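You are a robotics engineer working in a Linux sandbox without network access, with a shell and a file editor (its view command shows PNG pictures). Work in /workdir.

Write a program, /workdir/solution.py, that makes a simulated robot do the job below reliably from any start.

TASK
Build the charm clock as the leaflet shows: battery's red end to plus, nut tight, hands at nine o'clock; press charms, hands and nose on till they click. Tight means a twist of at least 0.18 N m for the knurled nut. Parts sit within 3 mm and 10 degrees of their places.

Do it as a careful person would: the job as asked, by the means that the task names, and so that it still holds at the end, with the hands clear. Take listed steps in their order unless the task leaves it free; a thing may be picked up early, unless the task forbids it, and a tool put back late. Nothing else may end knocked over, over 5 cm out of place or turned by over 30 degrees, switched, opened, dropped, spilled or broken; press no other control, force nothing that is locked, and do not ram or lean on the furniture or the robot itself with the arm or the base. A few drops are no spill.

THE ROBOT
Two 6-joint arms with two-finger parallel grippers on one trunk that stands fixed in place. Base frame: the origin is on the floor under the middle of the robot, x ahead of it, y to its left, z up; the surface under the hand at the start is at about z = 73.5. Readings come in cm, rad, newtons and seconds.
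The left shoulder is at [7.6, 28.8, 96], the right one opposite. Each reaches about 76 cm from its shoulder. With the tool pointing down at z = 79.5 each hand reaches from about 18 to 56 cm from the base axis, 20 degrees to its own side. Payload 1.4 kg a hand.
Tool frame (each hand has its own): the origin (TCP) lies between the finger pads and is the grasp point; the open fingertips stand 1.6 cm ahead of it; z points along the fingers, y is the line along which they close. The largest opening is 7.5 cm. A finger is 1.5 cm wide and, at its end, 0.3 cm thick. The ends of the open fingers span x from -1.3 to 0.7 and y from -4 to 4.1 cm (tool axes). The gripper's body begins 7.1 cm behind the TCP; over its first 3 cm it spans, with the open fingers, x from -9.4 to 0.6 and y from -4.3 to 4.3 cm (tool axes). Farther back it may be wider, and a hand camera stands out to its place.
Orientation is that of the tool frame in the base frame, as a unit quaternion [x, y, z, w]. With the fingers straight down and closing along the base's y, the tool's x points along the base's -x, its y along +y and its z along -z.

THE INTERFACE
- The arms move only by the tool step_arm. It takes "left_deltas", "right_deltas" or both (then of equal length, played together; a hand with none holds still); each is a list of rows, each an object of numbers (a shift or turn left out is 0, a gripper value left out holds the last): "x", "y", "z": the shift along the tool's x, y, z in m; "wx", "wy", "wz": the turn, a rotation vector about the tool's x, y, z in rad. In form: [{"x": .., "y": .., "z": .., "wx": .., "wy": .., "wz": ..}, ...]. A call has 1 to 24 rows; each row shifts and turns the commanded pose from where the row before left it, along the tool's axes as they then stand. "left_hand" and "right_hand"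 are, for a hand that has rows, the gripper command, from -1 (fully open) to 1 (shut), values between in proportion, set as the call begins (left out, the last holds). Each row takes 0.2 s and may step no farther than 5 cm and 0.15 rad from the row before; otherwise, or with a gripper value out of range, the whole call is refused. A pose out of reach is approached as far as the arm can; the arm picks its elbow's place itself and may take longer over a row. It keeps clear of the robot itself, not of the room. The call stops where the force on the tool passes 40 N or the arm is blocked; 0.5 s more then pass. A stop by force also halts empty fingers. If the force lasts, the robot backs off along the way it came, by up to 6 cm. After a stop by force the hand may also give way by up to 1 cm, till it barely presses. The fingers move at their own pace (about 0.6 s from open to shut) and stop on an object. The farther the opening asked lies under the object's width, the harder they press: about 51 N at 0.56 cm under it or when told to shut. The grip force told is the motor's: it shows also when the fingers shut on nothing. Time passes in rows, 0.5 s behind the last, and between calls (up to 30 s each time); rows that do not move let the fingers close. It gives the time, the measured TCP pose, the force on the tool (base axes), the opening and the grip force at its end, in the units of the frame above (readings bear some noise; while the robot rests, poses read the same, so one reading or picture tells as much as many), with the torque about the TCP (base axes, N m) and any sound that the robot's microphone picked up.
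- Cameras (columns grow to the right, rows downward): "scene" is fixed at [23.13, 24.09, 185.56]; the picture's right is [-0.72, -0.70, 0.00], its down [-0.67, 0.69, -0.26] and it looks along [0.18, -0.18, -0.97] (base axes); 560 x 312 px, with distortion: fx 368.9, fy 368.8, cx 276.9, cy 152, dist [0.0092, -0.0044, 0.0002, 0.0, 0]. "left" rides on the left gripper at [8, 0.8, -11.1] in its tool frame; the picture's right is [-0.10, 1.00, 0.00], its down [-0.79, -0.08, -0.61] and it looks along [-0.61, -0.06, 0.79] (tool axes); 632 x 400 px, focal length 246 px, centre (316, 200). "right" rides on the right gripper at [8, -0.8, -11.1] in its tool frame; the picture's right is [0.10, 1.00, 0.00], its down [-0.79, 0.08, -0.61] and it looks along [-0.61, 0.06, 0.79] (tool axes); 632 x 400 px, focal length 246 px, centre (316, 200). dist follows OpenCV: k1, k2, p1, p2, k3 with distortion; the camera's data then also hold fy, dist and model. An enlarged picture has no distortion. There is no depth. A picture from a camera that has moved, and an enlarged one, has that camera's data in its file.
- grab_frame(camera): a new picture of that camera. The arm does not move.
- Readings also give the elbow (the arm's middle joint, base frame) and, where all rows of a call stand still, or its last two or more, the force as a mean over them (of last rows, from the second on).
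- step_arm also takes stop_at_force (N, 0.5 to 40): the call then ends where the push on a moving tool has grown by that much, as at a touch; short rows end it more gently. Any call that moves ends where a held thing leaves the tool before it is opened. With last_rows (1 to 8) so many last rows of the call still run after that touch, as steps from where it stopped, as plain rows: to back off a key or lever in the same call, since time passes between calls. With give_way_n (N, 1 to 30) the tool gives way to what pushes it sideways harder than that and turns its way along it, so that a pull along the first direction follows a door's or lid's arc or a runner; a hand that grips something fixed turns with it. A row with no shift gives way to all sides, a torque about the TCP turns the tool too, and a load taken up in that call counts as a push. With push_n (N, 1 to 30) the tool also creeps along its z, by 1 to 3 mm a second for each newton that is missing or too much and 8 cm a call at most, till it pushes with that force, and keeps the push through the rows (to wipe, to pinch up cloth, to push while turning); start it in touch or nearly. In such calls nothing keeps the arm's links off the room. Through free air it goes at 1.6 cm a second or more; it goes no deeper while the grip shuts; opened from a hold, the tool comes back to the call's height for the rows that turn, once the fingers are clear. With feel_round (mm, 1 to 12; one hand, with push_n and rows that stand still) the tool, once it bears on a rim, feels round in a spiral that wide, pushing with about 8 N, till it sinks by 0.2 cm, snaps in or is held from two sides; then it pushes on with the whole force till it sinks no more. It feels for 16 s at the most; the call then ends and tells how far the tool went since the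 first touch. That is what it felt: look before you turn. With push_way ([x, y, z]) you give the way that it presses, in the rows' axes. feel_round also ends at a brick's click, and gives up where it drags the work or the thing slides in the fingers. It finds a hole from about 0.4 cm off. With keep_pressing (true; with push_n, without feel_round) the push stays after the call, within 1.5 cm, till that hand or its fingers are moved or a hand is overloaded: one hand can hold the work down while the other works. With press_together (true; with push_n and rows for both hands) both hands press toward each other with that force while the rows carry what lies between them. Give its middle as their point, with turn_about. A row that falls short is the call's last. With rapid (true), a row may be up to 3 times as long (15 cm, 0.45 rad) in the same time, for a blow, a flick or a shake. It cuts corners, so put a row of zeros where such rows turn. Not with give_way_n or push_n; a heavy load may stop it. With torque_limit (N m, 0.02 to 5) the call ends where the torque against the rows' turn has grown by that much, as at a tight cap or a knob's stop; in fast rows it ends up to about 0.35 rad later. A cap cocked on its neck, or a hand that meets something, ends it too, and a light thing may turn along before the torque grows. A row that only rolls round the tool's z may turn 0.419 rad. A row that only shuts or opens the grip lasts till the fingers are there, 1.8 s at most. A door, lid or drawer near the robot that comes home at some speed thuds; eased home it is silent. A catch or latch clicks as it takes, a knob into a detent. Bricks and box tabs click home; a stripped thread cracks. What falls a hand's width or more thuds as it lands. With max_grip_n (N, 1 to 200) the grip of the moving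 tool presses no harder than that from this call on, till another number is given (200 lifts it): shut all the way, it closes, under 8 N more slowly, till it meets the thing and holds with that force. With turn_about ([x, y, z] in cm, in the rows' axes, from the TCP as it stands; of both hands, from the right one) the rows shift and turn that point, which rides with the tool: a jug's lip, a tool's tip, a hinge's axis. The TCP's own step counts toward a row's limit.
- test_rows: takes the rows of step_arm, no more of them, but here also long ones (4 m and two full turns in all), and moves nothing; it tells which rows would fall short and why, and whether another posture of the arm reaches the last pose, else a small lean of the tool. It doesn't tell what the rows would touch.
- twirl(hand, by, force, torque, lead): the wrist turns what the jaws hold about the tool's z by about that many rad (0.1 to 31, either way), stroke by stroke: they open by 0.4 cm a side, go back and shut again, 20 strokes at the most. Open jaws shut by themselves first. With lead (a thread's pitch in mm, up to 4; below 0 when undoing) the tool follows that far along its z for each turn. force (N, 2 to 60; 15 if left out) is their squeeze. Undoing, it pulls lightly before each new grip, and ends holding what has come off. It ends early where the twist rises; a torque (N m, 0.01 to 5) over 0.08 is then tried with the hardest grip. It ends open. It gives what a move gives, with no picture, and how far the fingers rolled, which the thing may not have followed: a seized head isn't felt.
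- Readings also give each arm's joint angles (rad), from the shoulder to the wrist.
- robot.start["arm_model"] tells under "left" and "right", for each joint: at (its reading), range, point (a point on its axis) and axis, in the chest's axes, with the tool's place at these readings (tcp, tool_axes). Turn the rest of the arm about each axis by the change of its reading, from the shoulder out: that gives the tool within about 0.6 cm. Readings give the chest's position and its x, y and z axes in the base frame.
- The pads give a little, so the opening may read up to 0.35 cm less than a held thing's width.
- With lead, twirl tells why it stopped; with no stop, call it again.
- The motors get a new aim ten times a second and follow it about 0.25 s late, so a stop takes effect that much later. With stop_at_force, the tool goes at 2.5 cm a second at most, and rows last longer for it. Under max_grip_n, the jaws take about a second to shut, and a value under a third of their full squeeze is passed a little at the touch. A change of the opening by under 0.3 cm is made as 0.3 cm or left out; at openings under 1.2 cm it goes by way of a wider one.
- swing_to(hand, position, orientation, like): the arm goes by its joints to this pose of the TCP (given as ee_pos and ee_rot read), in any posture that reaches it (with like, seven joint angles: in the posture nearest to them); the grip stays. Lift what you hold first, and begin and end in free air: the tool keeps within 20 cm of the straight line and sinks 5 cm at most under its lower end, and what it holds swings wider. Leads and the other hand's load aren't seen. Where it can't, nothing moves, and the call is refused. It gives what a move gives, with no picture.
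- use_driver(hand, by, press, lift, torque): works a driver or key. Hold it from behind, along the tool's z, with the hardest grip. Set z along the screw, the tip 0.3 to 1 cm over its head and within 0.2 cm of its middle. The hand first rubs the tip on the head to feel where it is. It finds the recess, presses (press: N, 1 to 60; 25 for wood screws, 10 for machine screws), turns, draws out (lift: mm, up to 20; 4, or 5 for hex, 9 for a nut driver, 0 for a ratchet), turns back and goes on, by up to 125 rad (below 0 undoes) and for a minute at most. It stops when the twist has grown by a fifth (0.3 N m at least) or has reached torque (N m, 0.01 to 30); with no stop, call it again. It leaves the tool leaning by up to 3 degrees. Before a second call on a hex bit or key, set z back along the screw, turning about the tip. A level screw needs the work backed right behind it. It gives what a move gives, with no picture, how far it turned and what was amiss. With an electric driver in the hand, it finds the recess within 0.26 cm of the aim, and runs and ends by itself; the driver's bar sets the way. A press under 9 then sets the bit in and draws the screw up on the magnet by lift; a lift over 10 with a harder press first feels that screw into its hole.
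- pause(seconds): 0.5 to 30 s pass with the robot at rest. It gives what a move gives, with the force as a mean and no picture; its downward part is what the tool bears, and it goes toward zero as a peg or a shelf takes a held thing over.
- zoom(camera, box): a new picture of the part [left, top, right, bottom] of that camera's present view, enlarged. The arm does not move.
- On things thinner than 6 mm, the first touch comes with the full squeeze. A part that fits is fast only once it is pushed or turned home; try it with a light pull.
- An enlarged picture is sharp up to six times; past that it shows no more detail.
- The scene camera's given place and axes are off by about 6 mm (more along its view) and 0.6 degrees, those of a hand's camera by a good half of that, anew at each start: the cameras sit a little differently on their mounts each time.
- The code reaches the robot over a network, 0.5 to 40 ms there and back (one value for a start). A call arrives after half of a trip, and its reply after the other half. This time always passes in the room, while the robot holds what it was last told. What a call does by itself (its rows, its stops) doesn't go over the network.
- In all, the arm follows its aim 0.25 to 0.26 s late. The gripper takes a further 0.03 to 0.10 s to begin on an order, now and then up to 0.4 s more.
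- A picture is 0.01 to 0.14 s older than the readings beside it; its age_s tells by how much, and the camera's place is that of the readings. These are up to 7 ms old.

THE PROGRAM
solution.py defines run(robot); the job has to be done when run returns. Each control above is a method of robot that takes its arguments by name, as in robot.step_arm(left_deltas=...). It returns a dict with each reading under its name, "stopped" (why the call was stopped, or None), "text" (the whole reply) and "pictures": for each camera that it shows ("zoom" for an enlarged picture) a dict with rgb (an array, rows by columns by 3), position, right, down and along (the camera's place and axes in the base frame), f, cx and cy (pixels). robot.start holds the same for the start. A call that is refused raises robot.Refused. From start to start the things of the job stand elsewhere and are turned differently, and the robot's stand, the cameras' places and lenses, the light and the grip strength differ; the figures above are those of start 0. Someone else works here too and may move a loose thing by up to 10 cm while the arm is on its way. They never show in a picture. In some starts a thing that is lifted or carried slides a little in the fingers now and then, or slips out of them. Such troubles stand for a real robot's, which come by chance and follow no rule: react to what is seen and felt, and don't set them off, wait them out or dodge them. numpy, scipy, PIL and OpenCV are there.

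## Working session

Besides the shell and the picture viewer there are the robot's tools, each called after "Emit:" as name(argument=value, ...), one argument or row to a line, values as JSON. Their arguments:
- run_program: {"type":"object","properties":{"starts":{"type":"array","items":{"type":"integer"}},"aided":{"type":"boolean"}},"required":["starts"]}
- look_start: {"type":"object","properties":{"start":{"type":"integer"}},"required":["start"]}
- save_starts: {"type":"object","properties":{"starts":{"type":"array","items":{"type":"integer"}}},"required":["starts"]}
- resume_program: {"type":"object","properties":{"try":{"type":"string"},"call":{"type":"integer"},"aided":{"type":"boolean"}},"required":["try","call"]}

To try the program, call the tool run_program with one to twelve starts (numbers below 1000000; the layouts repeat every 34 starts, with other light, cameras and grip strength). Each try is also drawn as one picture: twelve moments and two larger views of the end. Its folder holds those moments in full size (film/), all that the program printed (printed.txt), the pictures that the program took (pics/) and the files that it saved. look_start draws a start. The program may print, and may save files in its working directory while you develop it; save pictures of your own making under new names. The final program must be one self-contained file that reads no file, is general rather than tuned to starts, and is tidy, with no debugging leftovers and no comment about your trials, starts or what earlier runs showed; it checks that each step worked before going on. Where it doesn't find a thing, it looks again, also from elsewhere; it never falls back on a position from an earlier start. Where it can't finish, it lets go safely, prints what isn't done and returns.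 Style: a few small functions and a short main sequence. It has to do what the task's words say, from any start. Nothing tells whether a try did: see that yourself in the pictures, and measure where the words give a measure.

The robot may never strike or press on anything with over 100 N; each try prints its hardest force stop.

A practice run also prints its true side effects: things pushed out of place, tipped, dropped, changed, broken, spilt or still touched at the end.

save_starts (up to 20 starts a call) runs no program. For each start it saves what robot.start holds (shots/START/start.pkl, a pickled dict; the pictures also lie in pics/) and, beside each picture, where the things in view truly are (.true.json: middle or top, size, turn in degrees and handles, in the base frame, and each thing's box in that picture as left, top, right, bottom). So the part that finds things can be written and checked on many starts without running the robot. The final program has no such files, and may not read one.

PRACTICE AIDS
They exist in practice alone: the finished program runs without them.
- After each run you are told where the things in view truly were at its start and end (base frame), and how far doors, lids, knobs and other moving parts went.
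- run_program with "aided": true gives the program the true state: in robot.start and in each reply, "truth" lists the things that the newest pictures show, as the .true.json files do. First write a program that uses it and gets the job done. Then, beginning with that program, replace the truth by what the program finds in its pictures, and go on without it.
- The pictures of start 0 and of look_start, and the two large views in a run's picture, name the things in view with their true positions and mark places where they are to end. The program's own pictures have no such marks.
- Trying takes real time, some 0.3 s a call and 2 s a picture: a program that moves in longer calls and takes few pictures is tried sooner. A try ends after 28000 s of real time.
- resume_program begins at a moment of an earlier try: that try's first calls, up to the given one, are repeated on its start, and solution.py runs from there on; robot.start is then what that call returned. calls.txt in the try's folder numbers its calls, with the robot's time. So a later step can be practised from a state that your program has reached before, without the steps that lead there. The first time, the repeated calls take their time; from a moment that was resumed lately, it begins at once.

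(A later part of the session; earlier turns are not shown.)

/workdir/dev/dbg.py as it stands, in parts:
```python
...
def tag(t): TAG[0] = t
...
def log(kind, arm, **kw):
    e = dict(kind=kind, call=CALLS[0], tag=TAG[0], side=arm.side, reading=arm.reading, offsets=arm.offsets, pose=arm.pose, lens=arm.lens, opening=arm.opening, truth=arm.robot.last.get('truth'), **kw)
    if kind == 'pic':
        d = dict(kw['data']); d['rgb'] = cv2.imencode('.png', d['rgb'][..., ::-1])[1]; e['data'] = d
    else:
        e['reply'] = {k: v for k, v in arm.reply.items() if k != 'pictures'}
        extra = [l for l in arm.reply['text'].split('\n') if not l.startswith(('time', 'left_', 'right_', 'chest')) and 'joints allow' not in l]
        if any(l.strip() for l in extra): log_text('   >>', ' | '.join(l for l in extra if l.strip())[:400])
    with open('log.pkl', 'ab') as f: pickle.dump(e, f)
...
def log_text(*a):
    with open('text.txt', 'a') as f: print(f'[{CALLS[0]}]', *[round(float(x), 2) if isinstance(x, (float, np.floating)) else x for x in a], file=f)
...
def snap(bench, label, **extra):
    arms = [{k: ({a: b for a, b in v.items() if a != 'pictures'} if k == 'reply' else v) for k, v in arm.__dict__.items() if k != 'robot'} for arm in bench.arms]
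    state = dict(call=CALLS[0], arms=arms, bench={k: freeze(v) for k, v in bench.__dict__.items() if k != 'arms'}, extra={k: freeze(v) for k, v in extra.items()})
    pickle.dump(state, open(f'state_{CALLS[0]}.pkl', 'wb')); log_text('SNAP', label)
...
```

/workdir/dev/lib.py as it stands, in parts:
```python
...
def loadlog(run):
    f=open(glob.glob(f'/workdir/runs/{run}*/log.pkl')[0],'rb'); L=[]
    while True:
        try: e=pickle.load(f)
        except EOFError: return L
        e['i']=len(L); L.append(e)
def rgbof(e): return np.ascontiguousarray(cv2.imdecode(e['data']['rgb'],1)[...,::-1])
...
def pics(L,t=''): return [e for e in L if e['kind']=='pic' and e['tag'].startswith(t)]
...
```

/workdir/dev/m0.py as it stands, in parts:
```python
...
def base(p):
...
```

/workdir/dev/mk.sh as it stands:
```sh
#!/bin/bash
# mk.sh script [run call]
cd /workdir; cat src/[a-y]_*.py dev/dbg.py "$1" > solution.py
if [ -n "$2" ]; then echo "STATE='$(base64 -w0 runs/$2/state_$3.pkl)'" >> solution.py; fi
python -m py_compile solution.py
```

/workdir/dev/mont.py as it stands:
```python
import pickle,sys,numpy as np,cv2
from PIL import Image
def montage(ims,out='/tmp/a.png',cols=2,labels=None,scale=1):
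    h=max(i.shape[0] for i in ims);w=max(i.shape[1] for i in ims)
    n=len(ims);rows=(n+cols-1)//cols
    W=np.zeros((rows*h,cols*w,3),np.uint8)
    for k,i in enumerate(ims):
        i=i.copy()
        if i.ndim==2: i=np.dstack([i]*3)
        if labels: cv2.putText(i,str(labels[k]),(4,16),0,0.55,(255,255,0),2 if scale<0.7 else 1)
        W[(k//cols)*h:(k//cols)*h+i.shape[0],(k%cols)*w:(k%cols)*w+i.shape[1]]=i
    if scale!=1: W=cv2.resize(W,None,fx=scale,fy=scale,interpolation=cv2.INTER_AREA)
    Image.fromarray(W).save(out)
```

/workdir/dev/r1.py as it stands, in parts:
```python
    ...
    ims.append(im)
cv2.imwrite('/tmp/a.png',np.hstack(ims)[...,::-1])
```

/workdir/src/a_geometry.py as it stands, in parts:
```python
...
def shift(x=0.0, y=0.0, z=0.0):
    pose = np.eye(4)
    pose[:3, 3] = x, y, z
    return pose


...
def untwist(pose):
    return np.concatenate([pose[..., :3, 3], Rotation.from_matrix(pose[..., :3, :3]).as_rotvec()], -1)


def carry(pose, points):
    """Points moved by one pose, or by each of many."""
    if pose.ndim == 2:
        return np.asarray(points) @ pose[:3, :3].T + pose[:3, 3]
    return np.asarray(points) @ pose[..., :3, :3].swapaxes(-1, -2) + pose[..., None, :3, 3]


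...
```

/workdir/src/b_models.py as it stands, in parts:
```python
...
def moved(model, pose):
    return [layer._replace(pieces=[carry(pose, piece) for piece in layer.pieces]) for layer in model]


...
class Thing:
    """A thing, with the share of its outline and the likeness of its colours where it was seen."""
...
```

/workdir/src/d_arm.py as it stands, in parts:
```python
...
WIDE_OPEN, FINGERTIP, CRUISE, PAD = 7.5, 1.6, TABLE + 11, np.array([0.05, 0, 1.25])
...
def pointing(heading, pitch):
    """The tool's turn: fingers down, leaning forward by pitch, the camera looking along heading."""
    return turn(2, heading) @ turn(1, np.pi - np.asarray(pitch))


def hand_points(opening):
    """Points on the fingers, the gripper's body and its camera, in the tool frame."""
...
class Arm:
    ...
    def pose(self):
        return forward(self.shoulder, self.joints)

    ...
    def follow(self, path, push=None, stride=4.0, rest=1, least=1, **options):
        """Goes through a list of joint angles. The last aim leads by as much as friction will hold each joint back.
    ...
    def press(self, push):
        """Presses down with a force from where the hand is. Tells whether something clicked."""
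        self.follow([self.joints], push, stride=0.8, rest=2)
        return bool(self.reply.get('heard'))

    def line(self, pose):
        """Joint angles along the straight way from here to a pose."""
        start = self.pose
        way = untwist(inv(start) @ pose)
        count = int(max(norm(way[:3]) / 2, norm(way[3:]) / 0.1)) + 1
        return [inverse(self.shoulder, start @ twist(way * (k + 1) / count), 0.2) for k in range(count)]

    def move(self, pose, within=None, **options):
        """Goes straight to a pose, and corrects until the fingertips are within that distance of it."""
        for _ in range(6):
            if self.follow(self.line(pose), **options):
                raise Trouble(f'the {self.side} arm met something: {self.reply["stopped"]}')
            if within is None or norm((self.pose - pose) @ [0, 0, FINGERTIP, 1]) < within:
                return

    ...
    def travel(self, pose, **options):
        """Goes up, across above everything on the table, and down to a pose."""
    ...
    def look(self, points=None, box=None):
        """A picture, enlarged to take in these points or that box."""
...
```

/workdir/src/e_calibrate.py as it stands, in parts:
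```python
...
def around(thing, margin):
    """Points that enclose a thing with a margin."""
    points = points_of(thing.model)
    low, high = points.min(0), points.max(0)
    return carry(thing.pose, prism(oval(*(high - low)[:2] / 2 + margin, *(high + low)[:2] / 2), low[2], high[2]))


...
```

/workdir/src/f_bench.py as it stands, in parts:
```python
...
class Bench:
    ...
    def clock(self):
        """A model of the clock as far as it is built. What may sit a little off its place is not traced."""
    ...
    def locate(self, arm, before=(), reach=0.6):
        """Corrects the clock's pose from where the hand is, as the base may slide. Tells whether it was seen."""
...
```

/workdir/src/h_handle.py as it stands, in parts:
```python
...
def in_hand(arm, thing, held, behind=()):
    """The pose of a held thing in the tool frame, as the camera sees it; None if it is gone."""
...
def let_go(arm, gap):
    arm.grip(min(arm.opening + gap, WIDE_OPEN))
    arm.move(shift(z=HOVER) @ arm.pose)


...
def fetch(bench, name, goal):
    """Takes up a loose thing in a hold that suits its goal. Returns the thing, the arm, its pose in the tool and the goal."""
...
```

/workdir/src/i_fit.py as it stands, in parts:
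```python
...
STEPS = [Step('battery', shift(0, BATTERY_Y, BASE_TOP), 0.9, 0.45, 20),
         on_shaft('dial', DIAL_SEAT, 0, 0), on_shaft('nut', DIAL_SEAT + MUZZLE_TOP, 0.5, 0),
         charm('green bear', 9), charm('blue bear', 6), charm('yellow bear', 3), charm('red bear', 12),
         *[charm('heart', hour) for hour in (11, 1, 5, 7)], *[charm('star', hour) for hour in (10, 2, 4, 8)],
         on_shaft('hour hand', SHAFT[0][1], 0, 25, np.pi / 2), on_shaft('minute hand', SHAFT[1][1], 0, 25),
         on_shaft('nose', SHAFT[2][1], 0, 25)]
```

Emit:
resume_program(
  try="012_start2",
  call=132,
)

```text
start 2: the program ran to its end; ended at 236 s after 17 calls; force stops 0; side effects: none; picture: runs/020_start2/film.png
truly, at the start (base frame, cm): bear face dial middle [37.5, 33.0, 74.3], turned 82.0 degrees; clock battery middle [60.6, 19.0, 74.2], turned -11.0 degrees; knurled nut middle [64.6, -6.8, 73.9], turned -180.0 degrees; red bear charm middle [41.1, -27.7, 74.0], turned 65.0 degrees; pink heart charm middle [30.1, -0.5, 74.0], turned -112.0 degrees; gold star charm middle [45.1, -21.8, 74.0], turned 161.0 degrees; yellow bear charm middle [35.8, -40.2, 74.0], turned 141.0 degrees; gold star charm middle [42.0, -38.7, 74.0], turned 84.0 degrees; pink heart charm middle [55.1, -26.3, 74.0], turned -85.0 degrees; blue bear charm middle [33.2, -11.7, 74.0], turned 18.0 degrees; pink heart charm middle [38.9, -20.2, 74.0], turned -99.0 degrees; gold star charm middle [28.9, -25.9, 74.0], turned 68.0 degrees; green bear charm middle [52.7, -12.2, 74.0], turned -88.0 degrees; gold star charm middle [51.8, -36.5, 74.0], turned -98.0 degrees; pink heart charm middle [38.5, -9.2, 74.0], turned -123.0 degrees; hour hand middle [52.4, -21.5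, 73.9], turned 176.0 degrees
truly, at the end (base frame, cm): bear face dial middle [45.9, 5.1, 77.4], turned -90.0 degrees; knurled nut middle [64.6, -6.8, 73.9], turned -180.0 degrees; red bear charm middle [41.1, -27.7, 74.0], turned 65.0 degrees; pink heart charm middle [30.1, -0.5, 74.0], turned -112.0 degrees; yellow bear charm middle [35.8, -40.2, 74.0], turned 141.0 degrees; gold star charm middle [42.0, -38.7, 74.0], turned 84.0 degrees; pink heart charm middle [55.1, -26.3, 74.0], turned -85.0 degrees; blue bear charm middle [33.2, -11.7, 74.0], turned 18.0 degrees; pink heart charm middle [38.9, -20.2, 74.0], turned -99.0 degrees; gold star charm middle [28.9, -25.9, 74.0], turned 68.0 degrees; green bear charm middle [52.7, -12.2, 74.0], turned -88.0 degrees; gold star charm middle [51.8, -36.5, 74.0], turned -98.0 degrees; hour hand middle [52.4, -21.5, 73.9], turned 176.0 degrees; minute hand middle [62.4, -29.4, 73.9], turned -109.0 degrees; nose cap middle [64.1, -13.5, 74.2], turned 155.0 degrees; clock back middle [45.8, 5.0, 77.7], turned -90.0 degrees
```

```bash
cd /workdir; cat runs/020_start2/text.txt | cut -c1-220
```

```text
[132] start [-0.39  1.97 61.18  0.61  0.17 -0.04] F [0.1, -0.4, -0.8] 216.2
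[134] clock 0.0 [0. 0. 0. 0. 0. 0.] z 0.0
[135] held dial 0.93 [ 0.    0.   -0.   -0.03  0.04  0.02] 4.52
[136] near [ 0.02  0.04 54.69 -0.15  0.18 -0.07] F [1.9, -0.4, -2.5] 218.8
[137] down [ 0.2  -0.94 48.21 -0.29 -0.   -0.07] F [0.4, 0.0, -3.1] 220.6
[138] down [-0.25  1.67 40.19  0.42  0.18 -0.09] F [0.0, -0.9, -0.1] 222.3
[139] down [-0.25  0.94 30.04  0.08  0.3   0.1 ] F [-0.1, -0.2, -0.8] 224.0
[140] down [ 0.27  0.99 26.71  0.1   0.14  0.09] F [0.9, -0.9, -1.1] 225.7
[141] down [ 0.03  0.74 21.69  0.19  0.07  0.05] F [0.4, -0.9, -1.3] 227.4
[142] down [ 0.35 -0.56 12.62 -0.11 -0.14 -0.11] F [0.1, -0.6, -1.1] 229.1
[143] down [-0.75  0.38  1.21 -0.11  0.44  0.09] F [0.8, -0.9, -1.8] 230.8
[144] press [-1.26 -0.35 -1.57 -0.29  0.58  0.16] F [-3.0, 1.3, 3.4] 232.3
[145] release [-1.22 -0.28 -0.36 -0.2   0.51  0.16] F [-1.3, 1.2, -0.2] 233.8
[149] clock 0.9 [-0.13  0.01  0.02  0.12  0.16  0.16] z 0.02
[149] SNAP dial in
```

```bash
cd /workdir; cat > dev/x8.py <<'E'
def put_on(bench,step,forces=(5,10,15,20,25,30)):
    thing,arm,held,goal=fetch(bench,step.name,bench.base.pose@step.place)
    place=inv(bench.base.pose)@goal
    def off(): return untwist(inv(goal)@arm.pose@held)*[10,10,10,57.3,57.3,57.3]
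    def rep(l): log_text(l,off(),'F',arm.reply[arm.side+'_contact_force'],arm.reply.get('heard'),arm.reply['time'])
    def at(h,o=(0,0)): return goal@shift(*o,h)@inv(held)
    arm.travel(at(step.entry+1.5))
    for attempt in range(5):
        bench.locate(arm,moved(thing.model,arm.pose@held)); goal=bench.base.pose@place
        held=in_hand(arm,thing,held,moved(bench.clock(),bench.base.pose))
        arm.move(at(step.entry+0.4),least=4); rep('near')
        blocks=0
        for k in range(30):
            before=off()[2]/10
            arm.follow(arm.line(at(max(before-0.7,step.rest-0.3))),0,least=5); rep('down')
            after=off()[2]/10
            if after<step.rest+0.15: break
            if before-after<0.2:
                blocks+=1
                tag('block'); arm.look(around(Thing(thing.name,arm.pose@held),0.6))
                if blocks>3 or after<step.rest+0.4: break
                arm.follow(arm.line(at(after+0.4)),0,least=2); rep('   up')
        heard=False
        for f in forces:
            heard=arm.press(f); rep(f'press {f}')
            if heard: break
        arm.press(0); rep('release')
        tag('in'); arm.look(around(Thing(thing.name,arm.pose@held),0.6))
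        if heard or not step.press: break
        arm.follow(arm.line(at(step.entry+1.0)),0,least=2); rep('   up')
    bench.loose.remove(thing); bench.fitted.append(Thing(step.name,place))
    return arm
def nut_tool(heading,pitch,tip=0.25):
    tool=pointing(heading,pitch)
    return shift(*-carry(tool,PAD)[:2],tip-carry(tool,hand_points(0))[:,2].min())@tool
def main(bench,extra):
    arm=put_on(bench,STEPS[2],(3,))
    let_go(arm,1.5)
    bench.locate(arm)
    snap(bench,'nut on')
    for step in (STEPS[3],STEPS[4],STEPS[7],STEPS[11]):
        arm=put_on(bench,step)
        let_go(arm,0.8)
        tag('after'); arm.look(around(Thing(step.name,bench.base.pose@step.place),1))
        snap(bench,step.name)
E
dev/mk.sh dev/x8.py 020_start2 149
```

```text
(no output)
```

Emit:
resume_program(
  try="020_start2",
  call=149,
)

```text
start 2: the program ran to its end; ended at 759 s after 386 calls; force stops 0; side effects: none; picture: runs/021_start2/film.png
truly, at the start (base frame, cm): bear face dial middle [37.5, 33.0, 74.3], turned 82.0 degrees; clock battery middle [60.6, 19.0, 74.2], turned -11.0 degrees; knurled nut middle [64.6, -6.8, 73.9], turned -180.0 degrees; red bear charm middle [41.1, -27.7, 74.0], turned 65.0 degrees; pink heart charm middle [30.1, -0.5, 74.0], turned -112.0 degrees; gold star charm middle [45.1, -21.8, 74.0], turned 161.0 degrees; yellow bear charm middle [35.8, -40.2, 74.0], turned 141.0 degrees; gold star charm middle [42.0, -38.7, 74.0], turned 84.0 degrees; pink heart charm middle [55.1, -26.3, 74.0], turned -85.0 degrees; blue bear charm middle [33.2, -11.7, 74.0], turned 18.0 degrees; pink heart charm middle [38.9, -20.2, 74.0], turned -99.0 degrees; gold star charm middle [28.9, -25.9, 74.0], turned 68.0 degrees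; green bear charm middle [52.7, -12.2, 74.0], turned -88.0 degrees; gold star charm middle [51.8, -36.5, 74.0], turned -98.0 degrees; pink heart charm middle [38.5, -9.2, 74.0], turned -123.0 degrees; hour hand middle [52.4, -21.5, 73.9], turned 176.0 degrees
truly, at the end (base frame, cm): bear face dial middle [45.7, 5.2, 77.4], turned -89.0 degrees; knurled nut middle [45.7, 5.1, 79.2], turned 89.0 degrees; red bear charm middle [41.1, -27.7, 74.0], turned 65.0 degrees; pink heart charm middle [30.1, -0.5, 74.0], turned -112.0 degrees; yellow bear charm middle [35.8, -40.2, 74.0], turned 141.0 degrees; gold star charm middle [42.0, -38.7, 74.0], turned 84.0 degrees; pink heart charm middle [55.1, -26.3, 74.0], turned -85.0 degrees; blue bear charm middle [37.4, 5.1, 77.8], turned -88.0 degrees; pink heart charm middle [52.7, 9.4, 77.9], turned -89.0 degrees; gold star charm middle [28.9, -25.9, 74.0], turned 68.0 degrees; green bear charm middle [45.6, 13.5, 77.8], turned -90.0 degrees; gold star charm middle [49.3, 12.8, 78.0], turned 127.0 degrees; hour hand middle [52.4, -21.5, 73.9], turned 176.0 degrees; minute hand middle [62.4, -29.4, 73.9], turned -109.0 degrees; nose cap middle [64.1, -13.5, 74.2], turned 155.0 degrees; clock back middle [45.7, 5.1, 77.7], turned -89.0 degrees
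```

```bash
cd /workdir; cat runs/021_start2/text.txt | cut -c1-200
```

```text
[149] route nut 1.91 right [38. 20.] pitch 42.0 cost 1.4 width 2.5
[152] hover nut 0.9 0.48 [ 0.35  0.11 -0.18] -0.45 z -0.23
[159] at part [0.15 0.03 0.06] dz -0.14
[161] gripped 2.48 2.5
[163] held nut 0.96 [ 0.1   0.02 -0.07 -0.52 -0.12 -0.63] 2.48
[165] put [ 0.27 -0.15  0.01] [-0.9, -1.0, 0.9]
[167] route nut 0.02 left final pitch 0.0 cost 0.01 width 2.5
[171] hover nut 0.93 0.35 [ 0.09 -0.14 -0.11] 0.12 z -0.11
[178] at part [ 0.04 -0.02 -0.03] dz 0.03
[180] gripped 2.48 2.5
[182] held nut 0.75 [0.01 0.01 0.01 0.15 0.01 0.95] 2.48
[184] clock 0.89 [ 0.09  0.02 -0.07  0.09 -0.21 -0.08] z -0.05
[185] held nut 0.69 [ 0.02 -0.   -0.04 -0.02  0.02  1.76] 2.48
[186] near [-2.19 -1.37 32.66 -0.19  0.56 -0.21] F [0.9, -1.3, 0.4] None 292.6
[187] down [ 0.57  0.87 29.57  0.4   0.17  0.04] F [0.3, 1.2, 0.7] None 294.3
[188] down [-2.09  0.52 22.77 -0.15 -0.09  0.39] F [-1.7, 0.5, -0.2] None 296.0
[189] down [-1.69  1.17 19.02  0.03 -0.13  0.18] F [0.4, -0.8, 1.6] None 297.7
[190] down [-1.16 -0.   10.58 -0.06  0.39 -0.04] F [0.7, -0.6, 1.0] None 299.4
[191] down [-0.39 -0.03  4.54 -0.04  0.16  0.05] F [1.3, 1.0, 2.0] None 301.1
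[192] press 3 [ 0.02 -0.57  3.55 -0.13  0.1   0.06] F [-0.8, 1.0, 4.7] None 302.4
[193] release [-0.22 -0.75  4.18 -0.17  0.17  0.06] F [-1.1, 1.5, 2.0] None 303.7
[197] clock 0.85 [-0.02 -0.04  0.13 -0.11 -0.12  0.08] z 0.08
[197] SNAP nut on
[197] route green bear 1.23 right [28.  8.] pitch 12.0 cost 0.08 width 3.17
[201] hover green bear 0.82 0.39 [ 0.33 -0.63 -0.02] 0.48 z -0.1
[206] at part [0.04 0.   0.12] dz -0.13
[208] gripped 3.09 3.17
[210] held green bear 0.85 [-0.    0.19 -0.16 -0.29 -0.52  0.21] 3.09
[212] put [-0.19 -0.08 -0.24] [1.0, -0.2, 4.1]
[214] route green bear 0.02 left final pitch 0.0 cost 0.01 width 3.17
[217] hover green bear 0.78 0.37 [-0.3  -0.46 -0.06] -1.37 z -0.06
[221] at part [-0.02  0.    0.05] dz -0.05
[223] gripped 3.13 3.17
[225] held green bear 0.8 [ 0.    0.07 -0.02  0.16 -0.08  0.11] 3.13
[227] clock 0.86 [-0.    0.   -0.24 -0.03  0.13 -0.11] z -0.16
[228] held green bear 0.68 [-0.    0.   -0.01 -0.23 -0.01 -0.09] 3.13
[229] near [-1.19 -1.46  6.19 -0.21  0.05  0.17] F [-0.2, -1.2, -0.6] None 356.2
[230] down [-0.51 -0.82  1.24 -0.1   0.05  0.09] F [1.0, 0.1, 3.4] None 357.9
[231] press 5 [-0.71 -1.05 -0.32 -0.21  0.28 -0.14] F [-1.2, 1.2, 7.8] None 359.2
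[232] press 10 [-0.67 -1.43 -1.4  -0.31  0.32 -0.17] F [-0.5, 1.1, 11.2] None 360.5
[233]    >> heard: snap
[233] press 15 [-0.69 -1.48 -3.41 -0.31  0.32 -0.17] F [0.3, 1.3, 15.5] snap 361.8
[234] release [-0.61 -1.3   0.15 -0.17  0.26 -0.17] F [-0.4, -1.1, 2.2] None 363.9
[238] SNAP green bear
[238] route blue bear 0.15 right final pitch 12.0 cost 0.08 width 3.17
[242] hover blue bear 0.88 0.19 [ 0.76  0.06 -0.14] -0.32 z -0.12
[247] at part [-0.06  0.03  0.02] dz -0.0
[249] gripped 3.09 3.17
[251] held blue bear 0.82 [-0.01  0.18 -0.39  0.19  0.05  1.35] 3.06
[254] clock 0.65 [-0.15 -0.04  0.1   0.32  0.14  0.72] z -0.06
[255] held blue bear 0.85 [-0.01  0.1  -0.11  0.05 -0.15 -0.41] 3.06
[256] near [-1.34 -0.78  6.13 -0.19 -0.2   0.04] F [0.5, 0.8, -0.5] None 393.6
[257] down [-1.47  0.18  0.75  0.13  0.02  0.49] F [-0.6, 1.5, 2.2] None 395.4
[258] press 5 [-1.07 -0.15  0.05  0.14  0.01  0.58] F [-0.1, 0.6, 7.6] None 396.9
[259] press 10 [-1.   -0.24 -0.47  0.25  0.13  0.55] F [-1.8, -0.7, 13.1] None 398.4
[260]    >> heard: snap
[260] press 15 [-0.38 -0.61 -1.6   0.23  0.04  0.42] F [-1.7, -0.4, 15.9] snap 399.9
[261] release [-1.47  0.44 -0.46  0.32  0.19  0.41] F [-0.9, 0.3, 3.4] None 402.2
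[265] SNAP blue bear
[265] route heart 1.09 right [ 30. -10.] pitch 0.0 cost 0.01 width 2.35
[267] hover heart 0.67 0.42 [0.63 0.32 0.01] 0.91 z -0.1
[271] at part [-0.06  0.1   0.03] dz -0.03
[273] gripped 2.35 2.35
[275] held heart 0.71 [ 0.12 -0.29  0.2   0.14 -0.07 -2.76] 2.35
[278] put [-0.13  0.04  0.02] [-0.7, -0.6, 4.2]
[280] route heart 0.02 left final pitch 6.0 cost 0.01 width 2.35
[285] hover heart 0.69 0.24 [-0.67 -0.42  0.34] -1.31 z 0.34
[291] at part [-0.02  0.02 -0.04] dz 0.04
[293] gripped 2.31 2.35
[295] held heart 0.84 [-0.16 -0.24  0.2   0.24  0.16  2.21] 2.31
[298] clock 0.91 [ 0.11  0.01 -0.03 -0.55  0.03 -0.51] z -0.09
[299] held heart 0.41 [ 0.01 -0.02  0.03  0.    0.03 -0.45] 2.31
[300] near [-2.15 -1.24  7.87 -0.24  0.04  0.05] F [-3.0, 1.6, 0.4] None 463.3
[301] down [-1.21  0.02  6.86 -0.24  0.06  0.36] F [-4.1, 1.5, 3.5] None 465.0
[303]    up [-1.04 -1.45 11.14 -0.38  0.39 -0.19] F [-2.7, 1.0, 0.7] None 466.1
[304] down [ 1.3   0.41  8.11  0.06 -0.2  -0.23] F [1.3, -0.1, 1.3] None 467.9
[305] down [ 1.27  0.6   6.64  0.09 -0.16 -0.09] F [-0.8, 0.1, 3.7] None 469.6
[307]    up [-0.05 -1.21 13.79 -0.28  0.16 -0.1 ] F [-4.1, 1.4, -0.5] None 470.7
[308] down [-0.46 -1.44  7.83 -0.43  0.23 -0.14] F [1.9, -0.9, 4.1] None 472.4
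[309] down [-0.39 -1.38  7.93 -0.43  0.23  0.06] F [1.2, -0.4, 3.0] None 474.1
[311]    up [-0.87 -1.22  8.07 -0.4   0.07  0.01] F [1.8, -0.7, 2.1] None 475.3
[312] down [-0.98 -1.38  6.79 -0.34  0.04 -0.09] F [-0.7, 0.9, 3.6] None 477.0
[314] press 5 [-1.13 -1.26  5.16 -0.54  0.19 -0.02] F [1.1, -1.4, 9.2] None 478.5
[315] press 10 [-1.49 -2.11  3.46 -0.62  0.23 -0.04] F [-2.3, 0.9, 11.9] None 480.0
[316] press 15 [-1.7  -2.59  2.2  -0.76  0.29 -0.06] F [-0.8, 0.1, 17.0] None 481.6
[317] press 20 [-1.84 -3.36  0.22 -0.86  0.27 -0.05] F [0.7, -0.7, 21.9] None 483.1
[318] press 25 [-2.16 -4.13 -1.93 -1.31  0.46 -0.05] F [1.7, -1.1, 26.0] None 484.6
[319]    >> stops so far: 1 | stopped in row 5 (left hand): the arm was blocked; the commanded pose is now the measured one
[319] press 30 [-0.69 -3.44  5.5  -0.54 -0.22 -0.07] F [-2.6, 1.6, 3.3] None 486.1
[320]    >> stops so far: 1
[320] release [-0.55 -2.67  6.39 -0.37 -0.23 -0.06] F [-4.0, 1.4, 2.2] None 487.2
[322]    >> stops so far: 1
[322]    up [-0.36 -2.21  6.83 -0.82 -0.05 -0.06] F [-3.8, 1.4, 2.3] None 488.3
[323] clock 0.94 [ 0.05  0.06 -0.08  0.11 -0.06 -0.03] z -0.18
[324] held heart 0.49 [-0.04  0.05 -0.04 -0.01 -0.12  0.35] 2.35
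[325]    >> stops so far: 1
[325] near [-1.5  -0.88  7.73 -0.43  0.76 -0.06] F [2.5, -0.8, 5.5] None 490.0
[326]    >> stops so far: 1
[326] down [-1.13 -1.01  6.59 -0.11  0.47 -0.33] F [2.5, -0.8, 7.2] None 491.7
[328]    >> stops so far: 1
[328]    up [-1.02 -1.5   7.87 -0.06  0.36 -0.26] F [-0.6, 1.0, 0.3] None 492.9
[329]    >> stops so far: 1
[329] down [ 0.56 -0.76  5.05 -0.34 -0.51 -0.08] F [1.3, -0.2, 10.0] None 494.6
[330]    >> stops so far: 1
[330] down [ 0.44 -0.65  4.59 -0.32 -0.45  0.11] F [-1.2, 0.9, 10.6] None 496.3
[332]    >> stops so far: 1
[332]    up [-0.   -0.88  7.18  0.1   0.74  0.25] F [-2.6, 1.5, 2.8] None 497.4
[333]    >> stops so far: 1
[333] down [-0.   -0.25  4.85 -0.12  0.2  -0.14] F [-2.2, 0.8, 7.5] None 499.2
[334]    >> stops so far: 1
[334] down [-0.31 -0.19  4.64 -0.21 -0.21 -0.14] F [-3.1, 0.9, 8.0] None 500.9
[336]    >> stops so far: 1
[336]    up [ 0.09 -0.11  7.45 -0.02  0.06 -0.  ] F [0.4, 0.2, 5.8] None 502.0
[337]    >> stops so far: 1
[337] down [ 0.18 -0.45  4.43  0.09  0.1  -0.06] F [-3.7, 1.6, 8.5] None 503.7
[338]    >> stops so far: 1
[338] down [ 0.92  0.16  4.31 -0.04  0.   -0.15] F [1.0, 0.6, 12.4] None 505.4
[340]    >> stops so far: 1
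[340] press 5 [ 1.07 -0.28  2.63 -0.15 -0.04 -0.05] F [-0.3, 0.0, 15.9] None 507.0
[341]    >> stops so far: 1
[341] press 10 [ 0.88 -0.69  0.98 -0.29  0.02 -0.09] F [-2.7, 1.7, 18.0] None 508.5
[342]    >> stops so far: 1
[342] press 15 [ 0.63 -1.85 -1.4  -0.69  0.11 -0.14] F [-1.4, 1.2, 25.1] None 510.0
[343]    >> stops so far: 1
[343] press 20 [ 0.43 -2.36 -3.25 -0.85  0.17 -0.16] F [1.6, -0.6, 27.9] None 511.5
[344]    >> stops so far: 2 | stopped in row 5 (left hand): the arm was blocked; the commanded pose is now the measured one
[344] press 25 [ 1.11 -1.39  6.85 -0.21 -0.2  -0.16] F [-2.7, 1.5, 3.8] None 512.9
[345]    >> stops so far: 3 | stopped in row 19 (left hand): the arm was blocked; the commanded pose is now the measured one
[345] press 30 [ 0.62 -2.83  3.09 -0.71 -0.16 -0.12] F [-2.7, 1.2, 0.2] None 517.1
[346]    >> stops so far: 3
[346] release [ 1.34 -1.17  6.65 -0.27 -0.35 -0.13] F [-3.2, 1.6, 3.1] None 518.2
[348]    >> stops so far: 3
[348]    up [ 0.59  1.67 14.59  0.13 -0.03 -0.07] F [0.4, 0.1, -0.6] None 519.4
[349] clock 0.96 [ 0.13  0.02  0.09  0.07 -0.02 -0.26] z -0.08
[350] held heart 0.5 [ 0.01 -0.02  0.03 -0.02 -0.32 -0.19] 2.35
[351]    >> stops so far: 3
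[351] near [-1.71  0.23  6.08 -0.3  -0.08  0.02] F [-0.3, 0.1, 5.6] None 521.1
[352]    >> stops so far: 3
[352] down [-1.63  0.89  4.84 -0.2  -0.03  0.07] F [0.6, -0.1, 6.8] None 522.8
[354]    >> stops so far: 3
[354]    up [-1.28 -0.17  5.69  0.3   0.94  0.3 ] F [2.8, -1.5, 5.0] None 524.0
[355]    >> stops so far: 3
[355] down [-2.26  0.31  4.06  0.01 -0.02  0.17] F [-0.6, 0.5, 6.7] None 525.7
[357]    >> stops so far: 3
[357]    up [-1.72  0.08  6.31 -0.52  0.05  0.01] F [-2.6, 1.7, 3.6] None 526.8
[358]    >> stops so far: 3
[358] down [-1.46  0.78  5.49  0.07  0.22 -0.05] F [-0.9, 1.4, 5.3] None 528.5
[360]    >> stops so far: 3
[360]    up [ 3.02 -0.66  9.61  0.19  0.15 -0.31] F [-2.8, 1.3, 0.0] None 529.7
[361]    >> stops so far: 3
[361] down [ 2.8   0.85  4.95  0.02 -0.98  0.01] F [1.3, -0.5, 7.6] None 531.4
[362]    >> stops so far: 3
[362] down [ 2.8   0.88  4.45  0.02 -0.98 -0.03] F [0.2, -0.3, 9.6] None 533.1
[364]    >> stops so far: 3
[364] press 5 [ 2.56  0.32  2.61 -0.14 -0.92 -0.03] F [-3.8, 1.0, 11.4] None 534.6
[365]    >> stops so far: 3
[365] press 10 [ 2.6  -0.18  1.13 -0.24 -0.95  0.02] F [-2.8, 0.3, 14.8] None 536.1
[366]    >> stops so far: 3
[366] press 15 [ 2.43 -0.62 -0.91 -0.31 -0.92  0.04] F [-0.9, 0.8, 20.5] None 537.6
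[367]    >> stops so far: 3
[367] press 20 [ 1.78 -2.14 -3.82 -0.69 -0.76 -0.03] F [-0.9, 0.9, 24.5] None 539.1
[368]    >> stops so far: 4 | stopped in row 5 (left hand): the arm was blocked; the commanded pose is now the measured one
[368] press 25 [ 3.33 -1.25  3.6  -0.21 -1.32 -0.05] F [-2.9, 2.0, 2.3] None 540.8
[369]    >> stops so far: 5 | stopped in row 19 (left hand): the arm was blocked; the commanded pose is now the measured one
[369] press 30 [ 3.16 -1.62  5.42 -0.14 -1.35 -0.1 ] F [-4.4, 1.4, 3.4] None 545.1
[370]    >> stops so far: 5
[370] release [ 3.28 -1.33  5.72 -0.14 -1.35 -0.1 ] F [-4.7, 2.7, 2.5] None 546.2
[372]    >> stops so far: 5
[372]    up [ 2.14 -0.36  5.99 -0.54 -0.4   0.2 ] F [-3.1, 1.1, 1.4] None 547.4
[373] clock 0.92 [-0.13  0.02 -0.07 -0.09  0.15  0.29] z -0.15
[374] held heart 0.49 [ 0.03  0.04  0.03  0.03 -0.03  1.94] 2.31
[375]    >> stops so far: 5
[375] near [ 3.72  1.54  7.14 -0.27 -0.5   0.  ] F [1.8, -2.5, 5.2] None 549.0
[376]    >> stops so far: 5
[376] down [ 3.17  0.79  4.93  0.47 -0.8  -0.28] F [1.7, -1.1, 7.7] None 550.8
[377]    >> stops so far: 5
[377] down [ 2.89  1.37  4.19  0.27 -0.66 -0.22] F [1.4, -1.1, 10.7] None 552.6
[379]    >> stops so far: 5
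[379]    up [ 2.44  0.13  6.54  0.14 -0.6   0.16] F [-1.1, -1.7, 3.9] None 553.7
[380]    >> stops so far: 5
[380] down [ 2.21  0.83  3.58  0.38 -0.62 -0.27] F [-2.5, -0.5, 8.8] None 555.4
[381]    >> stops so far: 5
[381] down [ 2.03  1.04  3.23  0.19 -0.45 -0.1 ] F [-3.8, -1.0, 9.6] None 557.1
[383]    >> stops so far: 5
[383] press 5 [ 2.01  1.11  1.82  0.12 -0.42 -0.09] F [-0.6, -1.5, 16.1] None 558.7
[384]    >> stops so far: 5
[384] press 10 [ 1.89  0.82  0.13  0.12 -0.42 -0.09] F [-0.8, -1.5, 20.0] None 560.2
[385]    >> stops so far: 5
[385] press 15 [ 1.17 -1.   -2.82 -0.41 -0.23 -0.05] F [-1.7, -2.1, 23.9] None 561.7
[386]    >> stops so far: 6 | stopped in row 5 (left hand): the arm was blocked; the commanded pose is now the measured one
[386] press 20 [ 2.86 -0.49  5.14  0.27 -1.08 -0.05] F [-2.9, 1.4, 2.1] None 563.4
[387]    >> stops so far: 6
[387] press 25 [ 1.83 -2.29 -2.91 -0.74 -0.56 -0.04] F [0.7, -0.7, 24.3] None 567.3
[388]    >> stops so far: 7 | stopped in row 5 (left hand): the arm was blocked; the commanded pose is now the measured one
[388] press 30 [ 2.77 -0.62  4.24  0.27 -1.07 -0.06] F [-2.7, 2.2, 2.8] None 569.0
[389]    >> stops so far: 7
[389] release [ 2.98 -0.14  5.15  0.34 -1.1  -0.06] F [-4.6, 2.2, 2.6] None 570.2
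[391]    >> stops so far: 7
[391]    up [ 2.06 -0.33  6.58 -0.38 -0.54 -0.05] F [-3.0, 1.0, 1.2] None 571.3
[392] clock 0.94 [ 0.03 -0.06  0.   -0.08 -0.07 -0.  ] z -0.15
[393] held heart 0.49 [-0.01  0.01 -0.    0.03  0.    0.09] 2.31
[394]    >> stops so far: 7
[394] near [ 1.41  1.61  7.19  0.04 -0.34  0.06] F [1.5, -0.7, 3.9] None 573.0
[395]    >> stops so far: 7
[395] down [ 0.14  0.36  6.38  0.58 -0.12  0.08] F [-3.3, 0.1, 2.1] None 574.7
[397]    >> stops so far: 7
[397]    up [ 0.2   0.21  6.22 -0.04  0.09 -0.06] F [-3.1, 1.1, 2.8] None 575.8
[398]    >> stops so far: 7
[398] down [ 0.85  1.7   4.42  0.26 -0.04 -0.06] F [0.4, -0.5, 8.9] None 577.5
[400]    >> stops so far: 7
[400]    up [ 0.98 -0.49  6.54  0.14 -0.35 -0.06] F [4.0, -1.7, 5.4] None 578.7
[401]    >> stops so far: 7
[401] down [ 1.32  0.72  5.07  0.16 -0.31 -0.06] F [-2.4, 0.6, 5.1] None 580.4
[403]    >> stops so far: 7
[403]    up [-0.65 -0.43  7.03  0.1   0.16 -0.04] F [-0.1, -0.5, 1.3] None 581.5
[404]    >> stops so far: 7
[404] down [ 0.02  0.71  4.24  0.22  0.06 -0.02] F [0.1, -0.5, 7.5] None 583.2
[405]    >> stops so far: 7
[405] down [ 0.44  0.55  3.69  0.28 -0.43  0.06] F [2.6, -1.3, 11.3] None 585.0
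[407]    >> stops so far: 7
[407] press 5 [ 0.31  0.23  2.14  0.21 -0.4   0.06] F [2.0, -0.4, 16.7] None 586.5
[408]    >> stops so far: 7
[408] press 10 [-0.26 -1.11  0.5   0.06 -0.34  0.06] F [-2.6, 0.7, 17.8] None 588.0
[409]    >> stops so far: 7
[409] press 15 [-0.72 -2.18 -2.21 -0.31 -0.18  0.03] F [0.8, -0.1, 23.1] None 589.5
[410]    >> stops so far: 7
[410] press 20 [-0.88 -3.02 -4.25 -0.55 -0.14  0.02] F [-0.9, 0.0, 27.4] None 591.0
[411]    >> stops so far: 8 | stopped in row 4 (left hand): the arm was blocked; the commanded pose is now the measured one
[411] press 25 [-0.14 -1.45  3.93  0.17 -0.47  0.05] F [-3.3, 1.8, 2.6] None 592.3
[412]    >> stops so far: 9 | stopped in row 19 (left hand): the arm was blocked; the commanded pose is now the measured one
[412] press 30 [-0.49 -2.3   1.78  0.02 -0.4   0.06] F [-2.4, 1.5, 2.2] None 596.6
[413]    >> stops so far: 9
[413] release [ 0.09 -0.93  6.15  0.47 -0.59  0.06] F [-3.9, 1.9, 1.8] None 597.7
[415]    >> stops so far: 9
[415]    up [-0.69 -1.41  7.05 -0.73  0.1   0.09] F [-2.8, 1.4, 1.3] None 598.9
[416]    >> stops so far: 9
[417]    >> stops so far: 9
[418] SNAP heart
[418] route star 1.19 right [ 30. -10.] pitch 0.0 cost 0.01 width 2.65
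[419]    >> stops so far: 9
[420]    >> stops so far: 9
[421]    >> stops so far: 9
[422] hover star 0.87 0.47 [ 0.09 -0.18 -0.01] 0.09 z 0.05
[423]    >> stops so far: 9
[424]    >> stops so far: 9
[425]    >> stops so far: 9
[426]    >> stops so far: 9
[427]    >> stops so far: 9
[428]    >> stops so far: 9
[429]    >> stops so far: 9
[429] at part [ 0.04 -0.04  0.01] dz -0.01
[431]    >> stops so far: 9
[431] gripped 2.55 2.65
[432]    >> stops so far: 9
[433] held star 0.8 [ 0.14  0.06 -0.18 -0.22  0.22  1.97] 2.55
[434]    >> stops so far: 9
[435]    >> stops so far: 9
[435] put [-0.22  0.09 -0.27] [-0.1, -1.1, 0.2]
[436]    >> stops so far: 9
[437]    >> stops so far: 9
[437] route star 0.02 left final pitch 0.0 cost 0.01 width 2.65
[438]    >> stops so far: 9
[439]    >> stops so far: 9
[440]    >> stops so far: 9
[441] hover star 0.71 0.49 [-0.34 -0.34 -0.01] 0.29 z -0.01
[442]    >> stops so far: 9
[443]    >> stops so far: 9
[444]    >> stops so far: 9
[445]    >> stops so far: 9
[445] at part [-0.07  0.07 -0.03] dz 0.03
[447]    >> stops so far: 9
[447] gripped 2.72 2.65
[448]    >> stops so far: 9
[449] held star 0.05 [ 0.04 -0.07 -0.01  0.02  0.   -2.65] 2.72
[450]    >> stops so far: 9
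[451]    >> stops so far: 9
[451] route star 0.02 left final pitch 0.0 cost 0.01 width 2.65
[452]    >> stops so far: 9
[453] hover star 0.69 0.47 [ 0.16 -0.06 -3.64] 51.83 z 0.03
[453] route star 0.02 left final pitch 0.0 cost 0.01 width 2.65
[454]    >> stops so far: 9
[455] hover star 0.72 0.54 [-0.13 -0.02 -0.05] 72.18 z -0.02
[456]    >> stops so far: 9
[457]    >> stops so far: 9
[458]    >> stops so far: 9
[459]    >> stops so far: 9
[460]    >> stops so far: 9
[461]    >> stops so far: 9
[462]    >> stops so far: 9
[462] at part [0.07 0.44 0.23] dz -0.23
[464]    >> stops so far: 9
[464] gripped 2.58 2.65
[465]    >> stops so far: 9
[466] held star 0.62 [-0.03 -0.09  0.08 -0.07  0.01 -1.8 ] 2.58
[467]    >> stops so far: 9
[468] clock 0.85 [-0.09 -0.09  0.02  0.16 -0.06  0.13] z -0.12
[469] held star 0.58 [ 0.    0.03 -0.06 -0.12  0.08 -0.71] 2.55
[470]    >> stops so far: 9
[470] near [-0.16  2.62  7.05  0.25 -0.04 -0.17] F [0.7, -0.1, 0.0] None 671.4
[471]    >> stops so far: 9
[471] down [-0.66  0.81  1.36  0.04  0.06  0.09] F [1.9, -0.3, 4.2] None 673.1
[472]    >> stops so far: 9
[472] press 5 [-0.31  0.38  0.11 -0.1   0.03  0.25] F [0.0, -0.4, 7.2] None 674.6
[473]    >> stops so far: 9
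[473] press 10 [-0.   -0.16 -1.56 -0.26 -0.03  0.25] F [-1.6, 1.1, 11.8] None 676.1
[474]    >> stops so far: 9
[474] press 15 [ 0.44 -0.12 -2.64 -0.41 -0.08  0.25] F [1.6, 0.1, 17.7] None 677.6
[475]    >> stops so far: 9
[475] press 20 [ 0.71 -0.52 -3.84 -0.41 -0.08  0.26] F [0.5, 0.3, 21.7] None 679.1
[476]    >> stops so far: 9
[476] press 25 [ 0.67 -2.27 -6.37 -0.71 -0.19  0.26] F [2.9, -0.5, 25.1] None 680.6
[477]    >> stops so far: 9
[477] press 30 [  0.37  -4.64 -11.53  -1.32  -0.16   0.26] F [2.2, -0.6, 28.2] None 682.1
[478]    >> stops so far: 9
[478] release [ 0.02 -0.02  1.25 -0.1   0.03  0.11] F [2.9, -1.0, 4.4] None 685.9
[480]    >> stops so far: 9
[480]    up [-2.16 -3.83  5.28 -0.83  0.62  0.05] F [0.3, 0.6, -0.5] None 687.0
[481] clock 0.83 [-0.08 -0.    0.12  0.02  0.05  0.03] z -0.01
[482] held star 0.51 [-0.04 -0.    0.03  0.02 -0.04 -1.56] 2.55
[483]    >> stops so far: 9
[483] near [ 2.63  4.55 11.15  1.01 -0.38  0.06] F [-0.2, 0.0, 0.0] None 688.7
[484]    >> stops so far: 9
[484] down [-0.32  0.82  1.41  0.03 -0.35  0.3 ] F [0.9, -0.2, 0.3] None 690.4
[485]    >> stops so far: 9
[485] press 5 [-0.01  0.68 -0.76 -0.12 -0.41  0.3 ] F [0.2, -1.6, 7.0] None 691.9
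[486]    >> stops so far: 9
[486] press 10 [ 0.35  0.01 -1.93 -0.32 -0.57  0.16] F [-0.9, -0.3, 10.4] None 693.4
[487]    >> stops so far: 9
[487] press 15 [ 0.82  0.07 -3.33 -0.42 -0.79  0.07] F [-0.3, -1.4, 15.6] None 694.9
[488]    >> stops so far: 9
[488] press 20 [ 0.95 -0.5  -4.53 -0.47 -0.89  0.07] F [3.5, -1.9, 21.3] None 696.4
[489]    >> stops so far: 9
[489] press 25 [ 1.74 -0.66 -5.98 -0.82 -1.11 -0.02] F [1.5, -0.4, 23.8] None 698.0
[490]    >> stops so far: 9
[490] press 30 [ 0.97 -2.28 -8.39 -1.13 -0.97 -0.01] F [1.9, -0.2, 28.8] None 699.5
[491]    >> stops so far: 9
[491] release [-0.21 -0.3   0.76 -0.57 -0.85  0.07] F [-1.2, -0.4, 0.7] None 703.1
[493]    >> stops so far: 9
[493]    up [-3.46 -2.46  6.44 -0.91  0.33  0.06] F [-0.8, 1.2, -0.3] None 704.3
[494] clock 0.81 [-0.03  0.03  0.01  0.11  0.02 -0.12] z 0.0
[495] held star 0.5 [ 0.01 -0.01 -0.01 -0.05 -0.    0.65] 2.55
[496]    >> stops so far: 9
[496] near [ 1.43 -0.01  6.42  0.04  0.31 -0.18] F [3.0, -0.1, 0.2] None 706.0
[497]    >> stops so far: 9
[497] down [ 0.78  0.55  0.42  0.   -0.08 -0.47] F [1.9, -2.9, 5.6] None 707.7
[498]    >> stops so far: 9
[498] press 5 [ 1.08  0.05 -1.15 -0.25 -0.35 -0.46] F [2.3, -0.3, 8.1] None 709.2
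[499]    >> stops so far: 9
[499] press 10 [ 1.3  -0.65 -2.52 -0.54 -0.98 -0.24] F [-0.5, -0.6, 12.8] None 710.7
[500]    >> stops so far: 9
[500] press 15 [ 1.67 -0.8  -3.99 -0.69 -1.04 -0.2 ] F [-1.3, 1.1, 16.2] None 712.2
[501]    >> stops so far: 9
[501] press 20 [ 1.91 -1.11 -5.16 -0.89 -1.2  -0.17] F [0.5, -1.5, 22.5] None 713.7
[502]    >> stops so far: 9
[502] press 25 [ 1.61 -3.   -7.75 -1.29 -1.27 -0.06] F [2.0, -1.3, 26.7] None 715.2
[503]    >> stops so far: 9
[503] press 30 [ 1.63 -2.99 -9.41 -1.5  -1.17 -0.05] F [2.7, -0.1, 29.6] None 716.8
[504]    >> stops so far: 9
[504] release [ 0.45 -0.96 -0.23 -0.64 -0.94 -0.16] F [-1.4, -0.3, 2.7] None 720.5
[506]    >> stops so far: 9
[506]    up [-1.96 -0.96  7.64 -0.47  0.28  0.19] F [2.0, -0.1, -0.4] None 721.6
[507] clock 0.84 [ 0.04  0.02  0.    0.03 -0.03 -0.05] z 0.0
[508] held star 0.52 [ 0.05  0.04 -0.08 -0.09  0.16 -0.01] 2.55
[509]    >> stops so far: 9
[509] near [ 1.59  0.58  5.96  0.2  -0.28 -0.39] F [2.6, -0.8, -0.7] None 723.3
[510]    >> stops so far: 9
[510] down [-0.03 -0.32 -0.4   0.04  0.18  0.01] F [-0.6, -0.4, 2.4] None 725.0
[511]    >> stops so far: 9
[511] press 5 [ 0.09 -0.36 -2.16 -0.06 -0.04 -0.03] F [1.3, -1.0, 7.0] None 726.5
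[512]    >> stops so far: 9
[512] press 10 [ 0.56 -0.81 -3.25 -0.15 -0.25 -0.02] F [0.8, -1.0, 11.8] None 728.1
[513]    >> stops so far: 9
[513] press 15 [ 0.78 -1.28 -4.89 -0.46 -0.36  0.04] F [-0.9, 0.7, 16.0] None 729.6
[514]    >> stops so far: 9
[514] press 20 [ 1.14 -1.65 -5.85 -0.66 -0.52  0.2 ] F [1.0, -0.7, 20.7] None 731.1
[515]    >> stops so far: 9
[515] press 25 [ 1.4  -2.07 -7.49 -0.96 -0.63  0.24] F [1.0, -0.4, 25.1] None 732.6
[516]    >> stops so far: 9
[516] press 30 [ 1.32 -3.39 -9.8  -1.36 -0.7   0.33] F [2.6, -2.0, 30.6] None 734.1
[517]    >> stops so far: 9
[517] release [ 0.04 -1.6  -0.77 -0.71 -0.37  0.33] F [-2.4, 0.7, 1.8] None 737.8
[519]    >> stops so far: 9
[519]    up [-3.06 -1.89  7.51 -0.69  0.77  0.13] F [0.9, -0.5, -0.5] None 739.0
[520] clock 0.83 [-0.09 -0.09 -0.01 -0.04  0.04  0.3 ] z -0.0
[521] held star 0.51 [ 0.03  0.02 -0.06 -0.06  0.07 -0.01] 2.55
[522]    >> stops so far: 9
[522] near [ 0.07 -0.57  3.41 -0.33  0.25 -0.13] F [2.4, -1.8, -0.5] None 740.6
[523]    >> stops so far: 9
[523] down [-0.42 -1.66  1.32 -0.33  0.24 -0.12] F [2.5, -0.7, 1.5] None 742.4
[524]    >> stops so far: 9
[524] press 5 [-0.24 -2.1  -0.12 -0.17  0.04 -0.11] F [1.5, -0.2, 4.0] None 743.9
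[525]    >> stops so far: 9
[525] press 10 [ 0.02 -2.52 -1.39 -0.32 -0.01 -0.03] F [0.8, -1.2, 9.2] None 745.4
[526]    >> stops so far: 9
[526] press 15 [ 0.81 -3.24 -3.04 -0.62 -0.38  0.09] F [1.1, -0.3, 13.7] None 746.9
[527]    >> stops so far: 9
[527] press 20 [ 1.09 -3.47 -3.99 -0.46 -0.58  0.09] F [0.2, 1.1, 17.7] None 748.4
[528]    >> stops so far: 9
[528] press 25 [ 1.31 -3.94 -5.83 -0.72 -0.59  0.13] F [3.0, -0.8, 22.5] None 749.9
[529]    >> stops so far: 9
[529] press 30 [ 1.61 -5.93 -7.93 -1.17 -0.76  0.11] F [1.9, -0.7, 27.9] None 751.4
[530]    >> stops so far: 9
[530] release [ 0.47 -3.15  0.77 -0.37 -0.37  0.17] F [0.7, 0.0, 1.0] None 755.1
[532]    >> stops so far: 9
[532]    up [-2.16 -3.37  9.44 -0.54  0.33  0.02] F [-0.9, 0.2, -0.1] None 756.2
[533]    >> stops so far: 9
[534]    >> stops so far: 9
[535] SNAP star
```

```bash
cd /workdir/dev; sed -i "s/if not l.startswith(('time', 'left_', 'right_', 'chest'))/if not l.startswith(('time', 'left_', 'right_', 'chest', 'stops so far', 'heard'))/" dbg.py; cat > show2.py <<'E'
from lib import *
# show2.py run cols scale call,call,...
run,cols,scale=sys.argv[1],int(sys.argv[2]),float(sys.argv[3]); calls=list(map(int,sys.argv[4].split(',')))
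P={e['call']:e for e in pics(loadlog(run))}; ims=[]
for c in calls:
    if c not in P: print('no',c); continue
    e=P[c]; im=cv2.resize(rgbof(e),(int(632*scale),int(400*scale)),interpolation=cv2.INTER_AREA); cv2.putText(im,f"{c} {e['tag']}",(3,12),0,0.45,(255,255,0)); ims.append(im)
while len(ims)%cols: ims.append(ims[0]*0)
cv2.imwrite('/tmp/a.png',np.vstack([np.hstack(ims[i:i+cols]) for i in range(0,len(ims),cols)])[...,::-1])
E
python show2.py 021_start2 3 0.85 228,235,238,295,299,302,418,433,449,469,479,535
```

```text
(no output)
```

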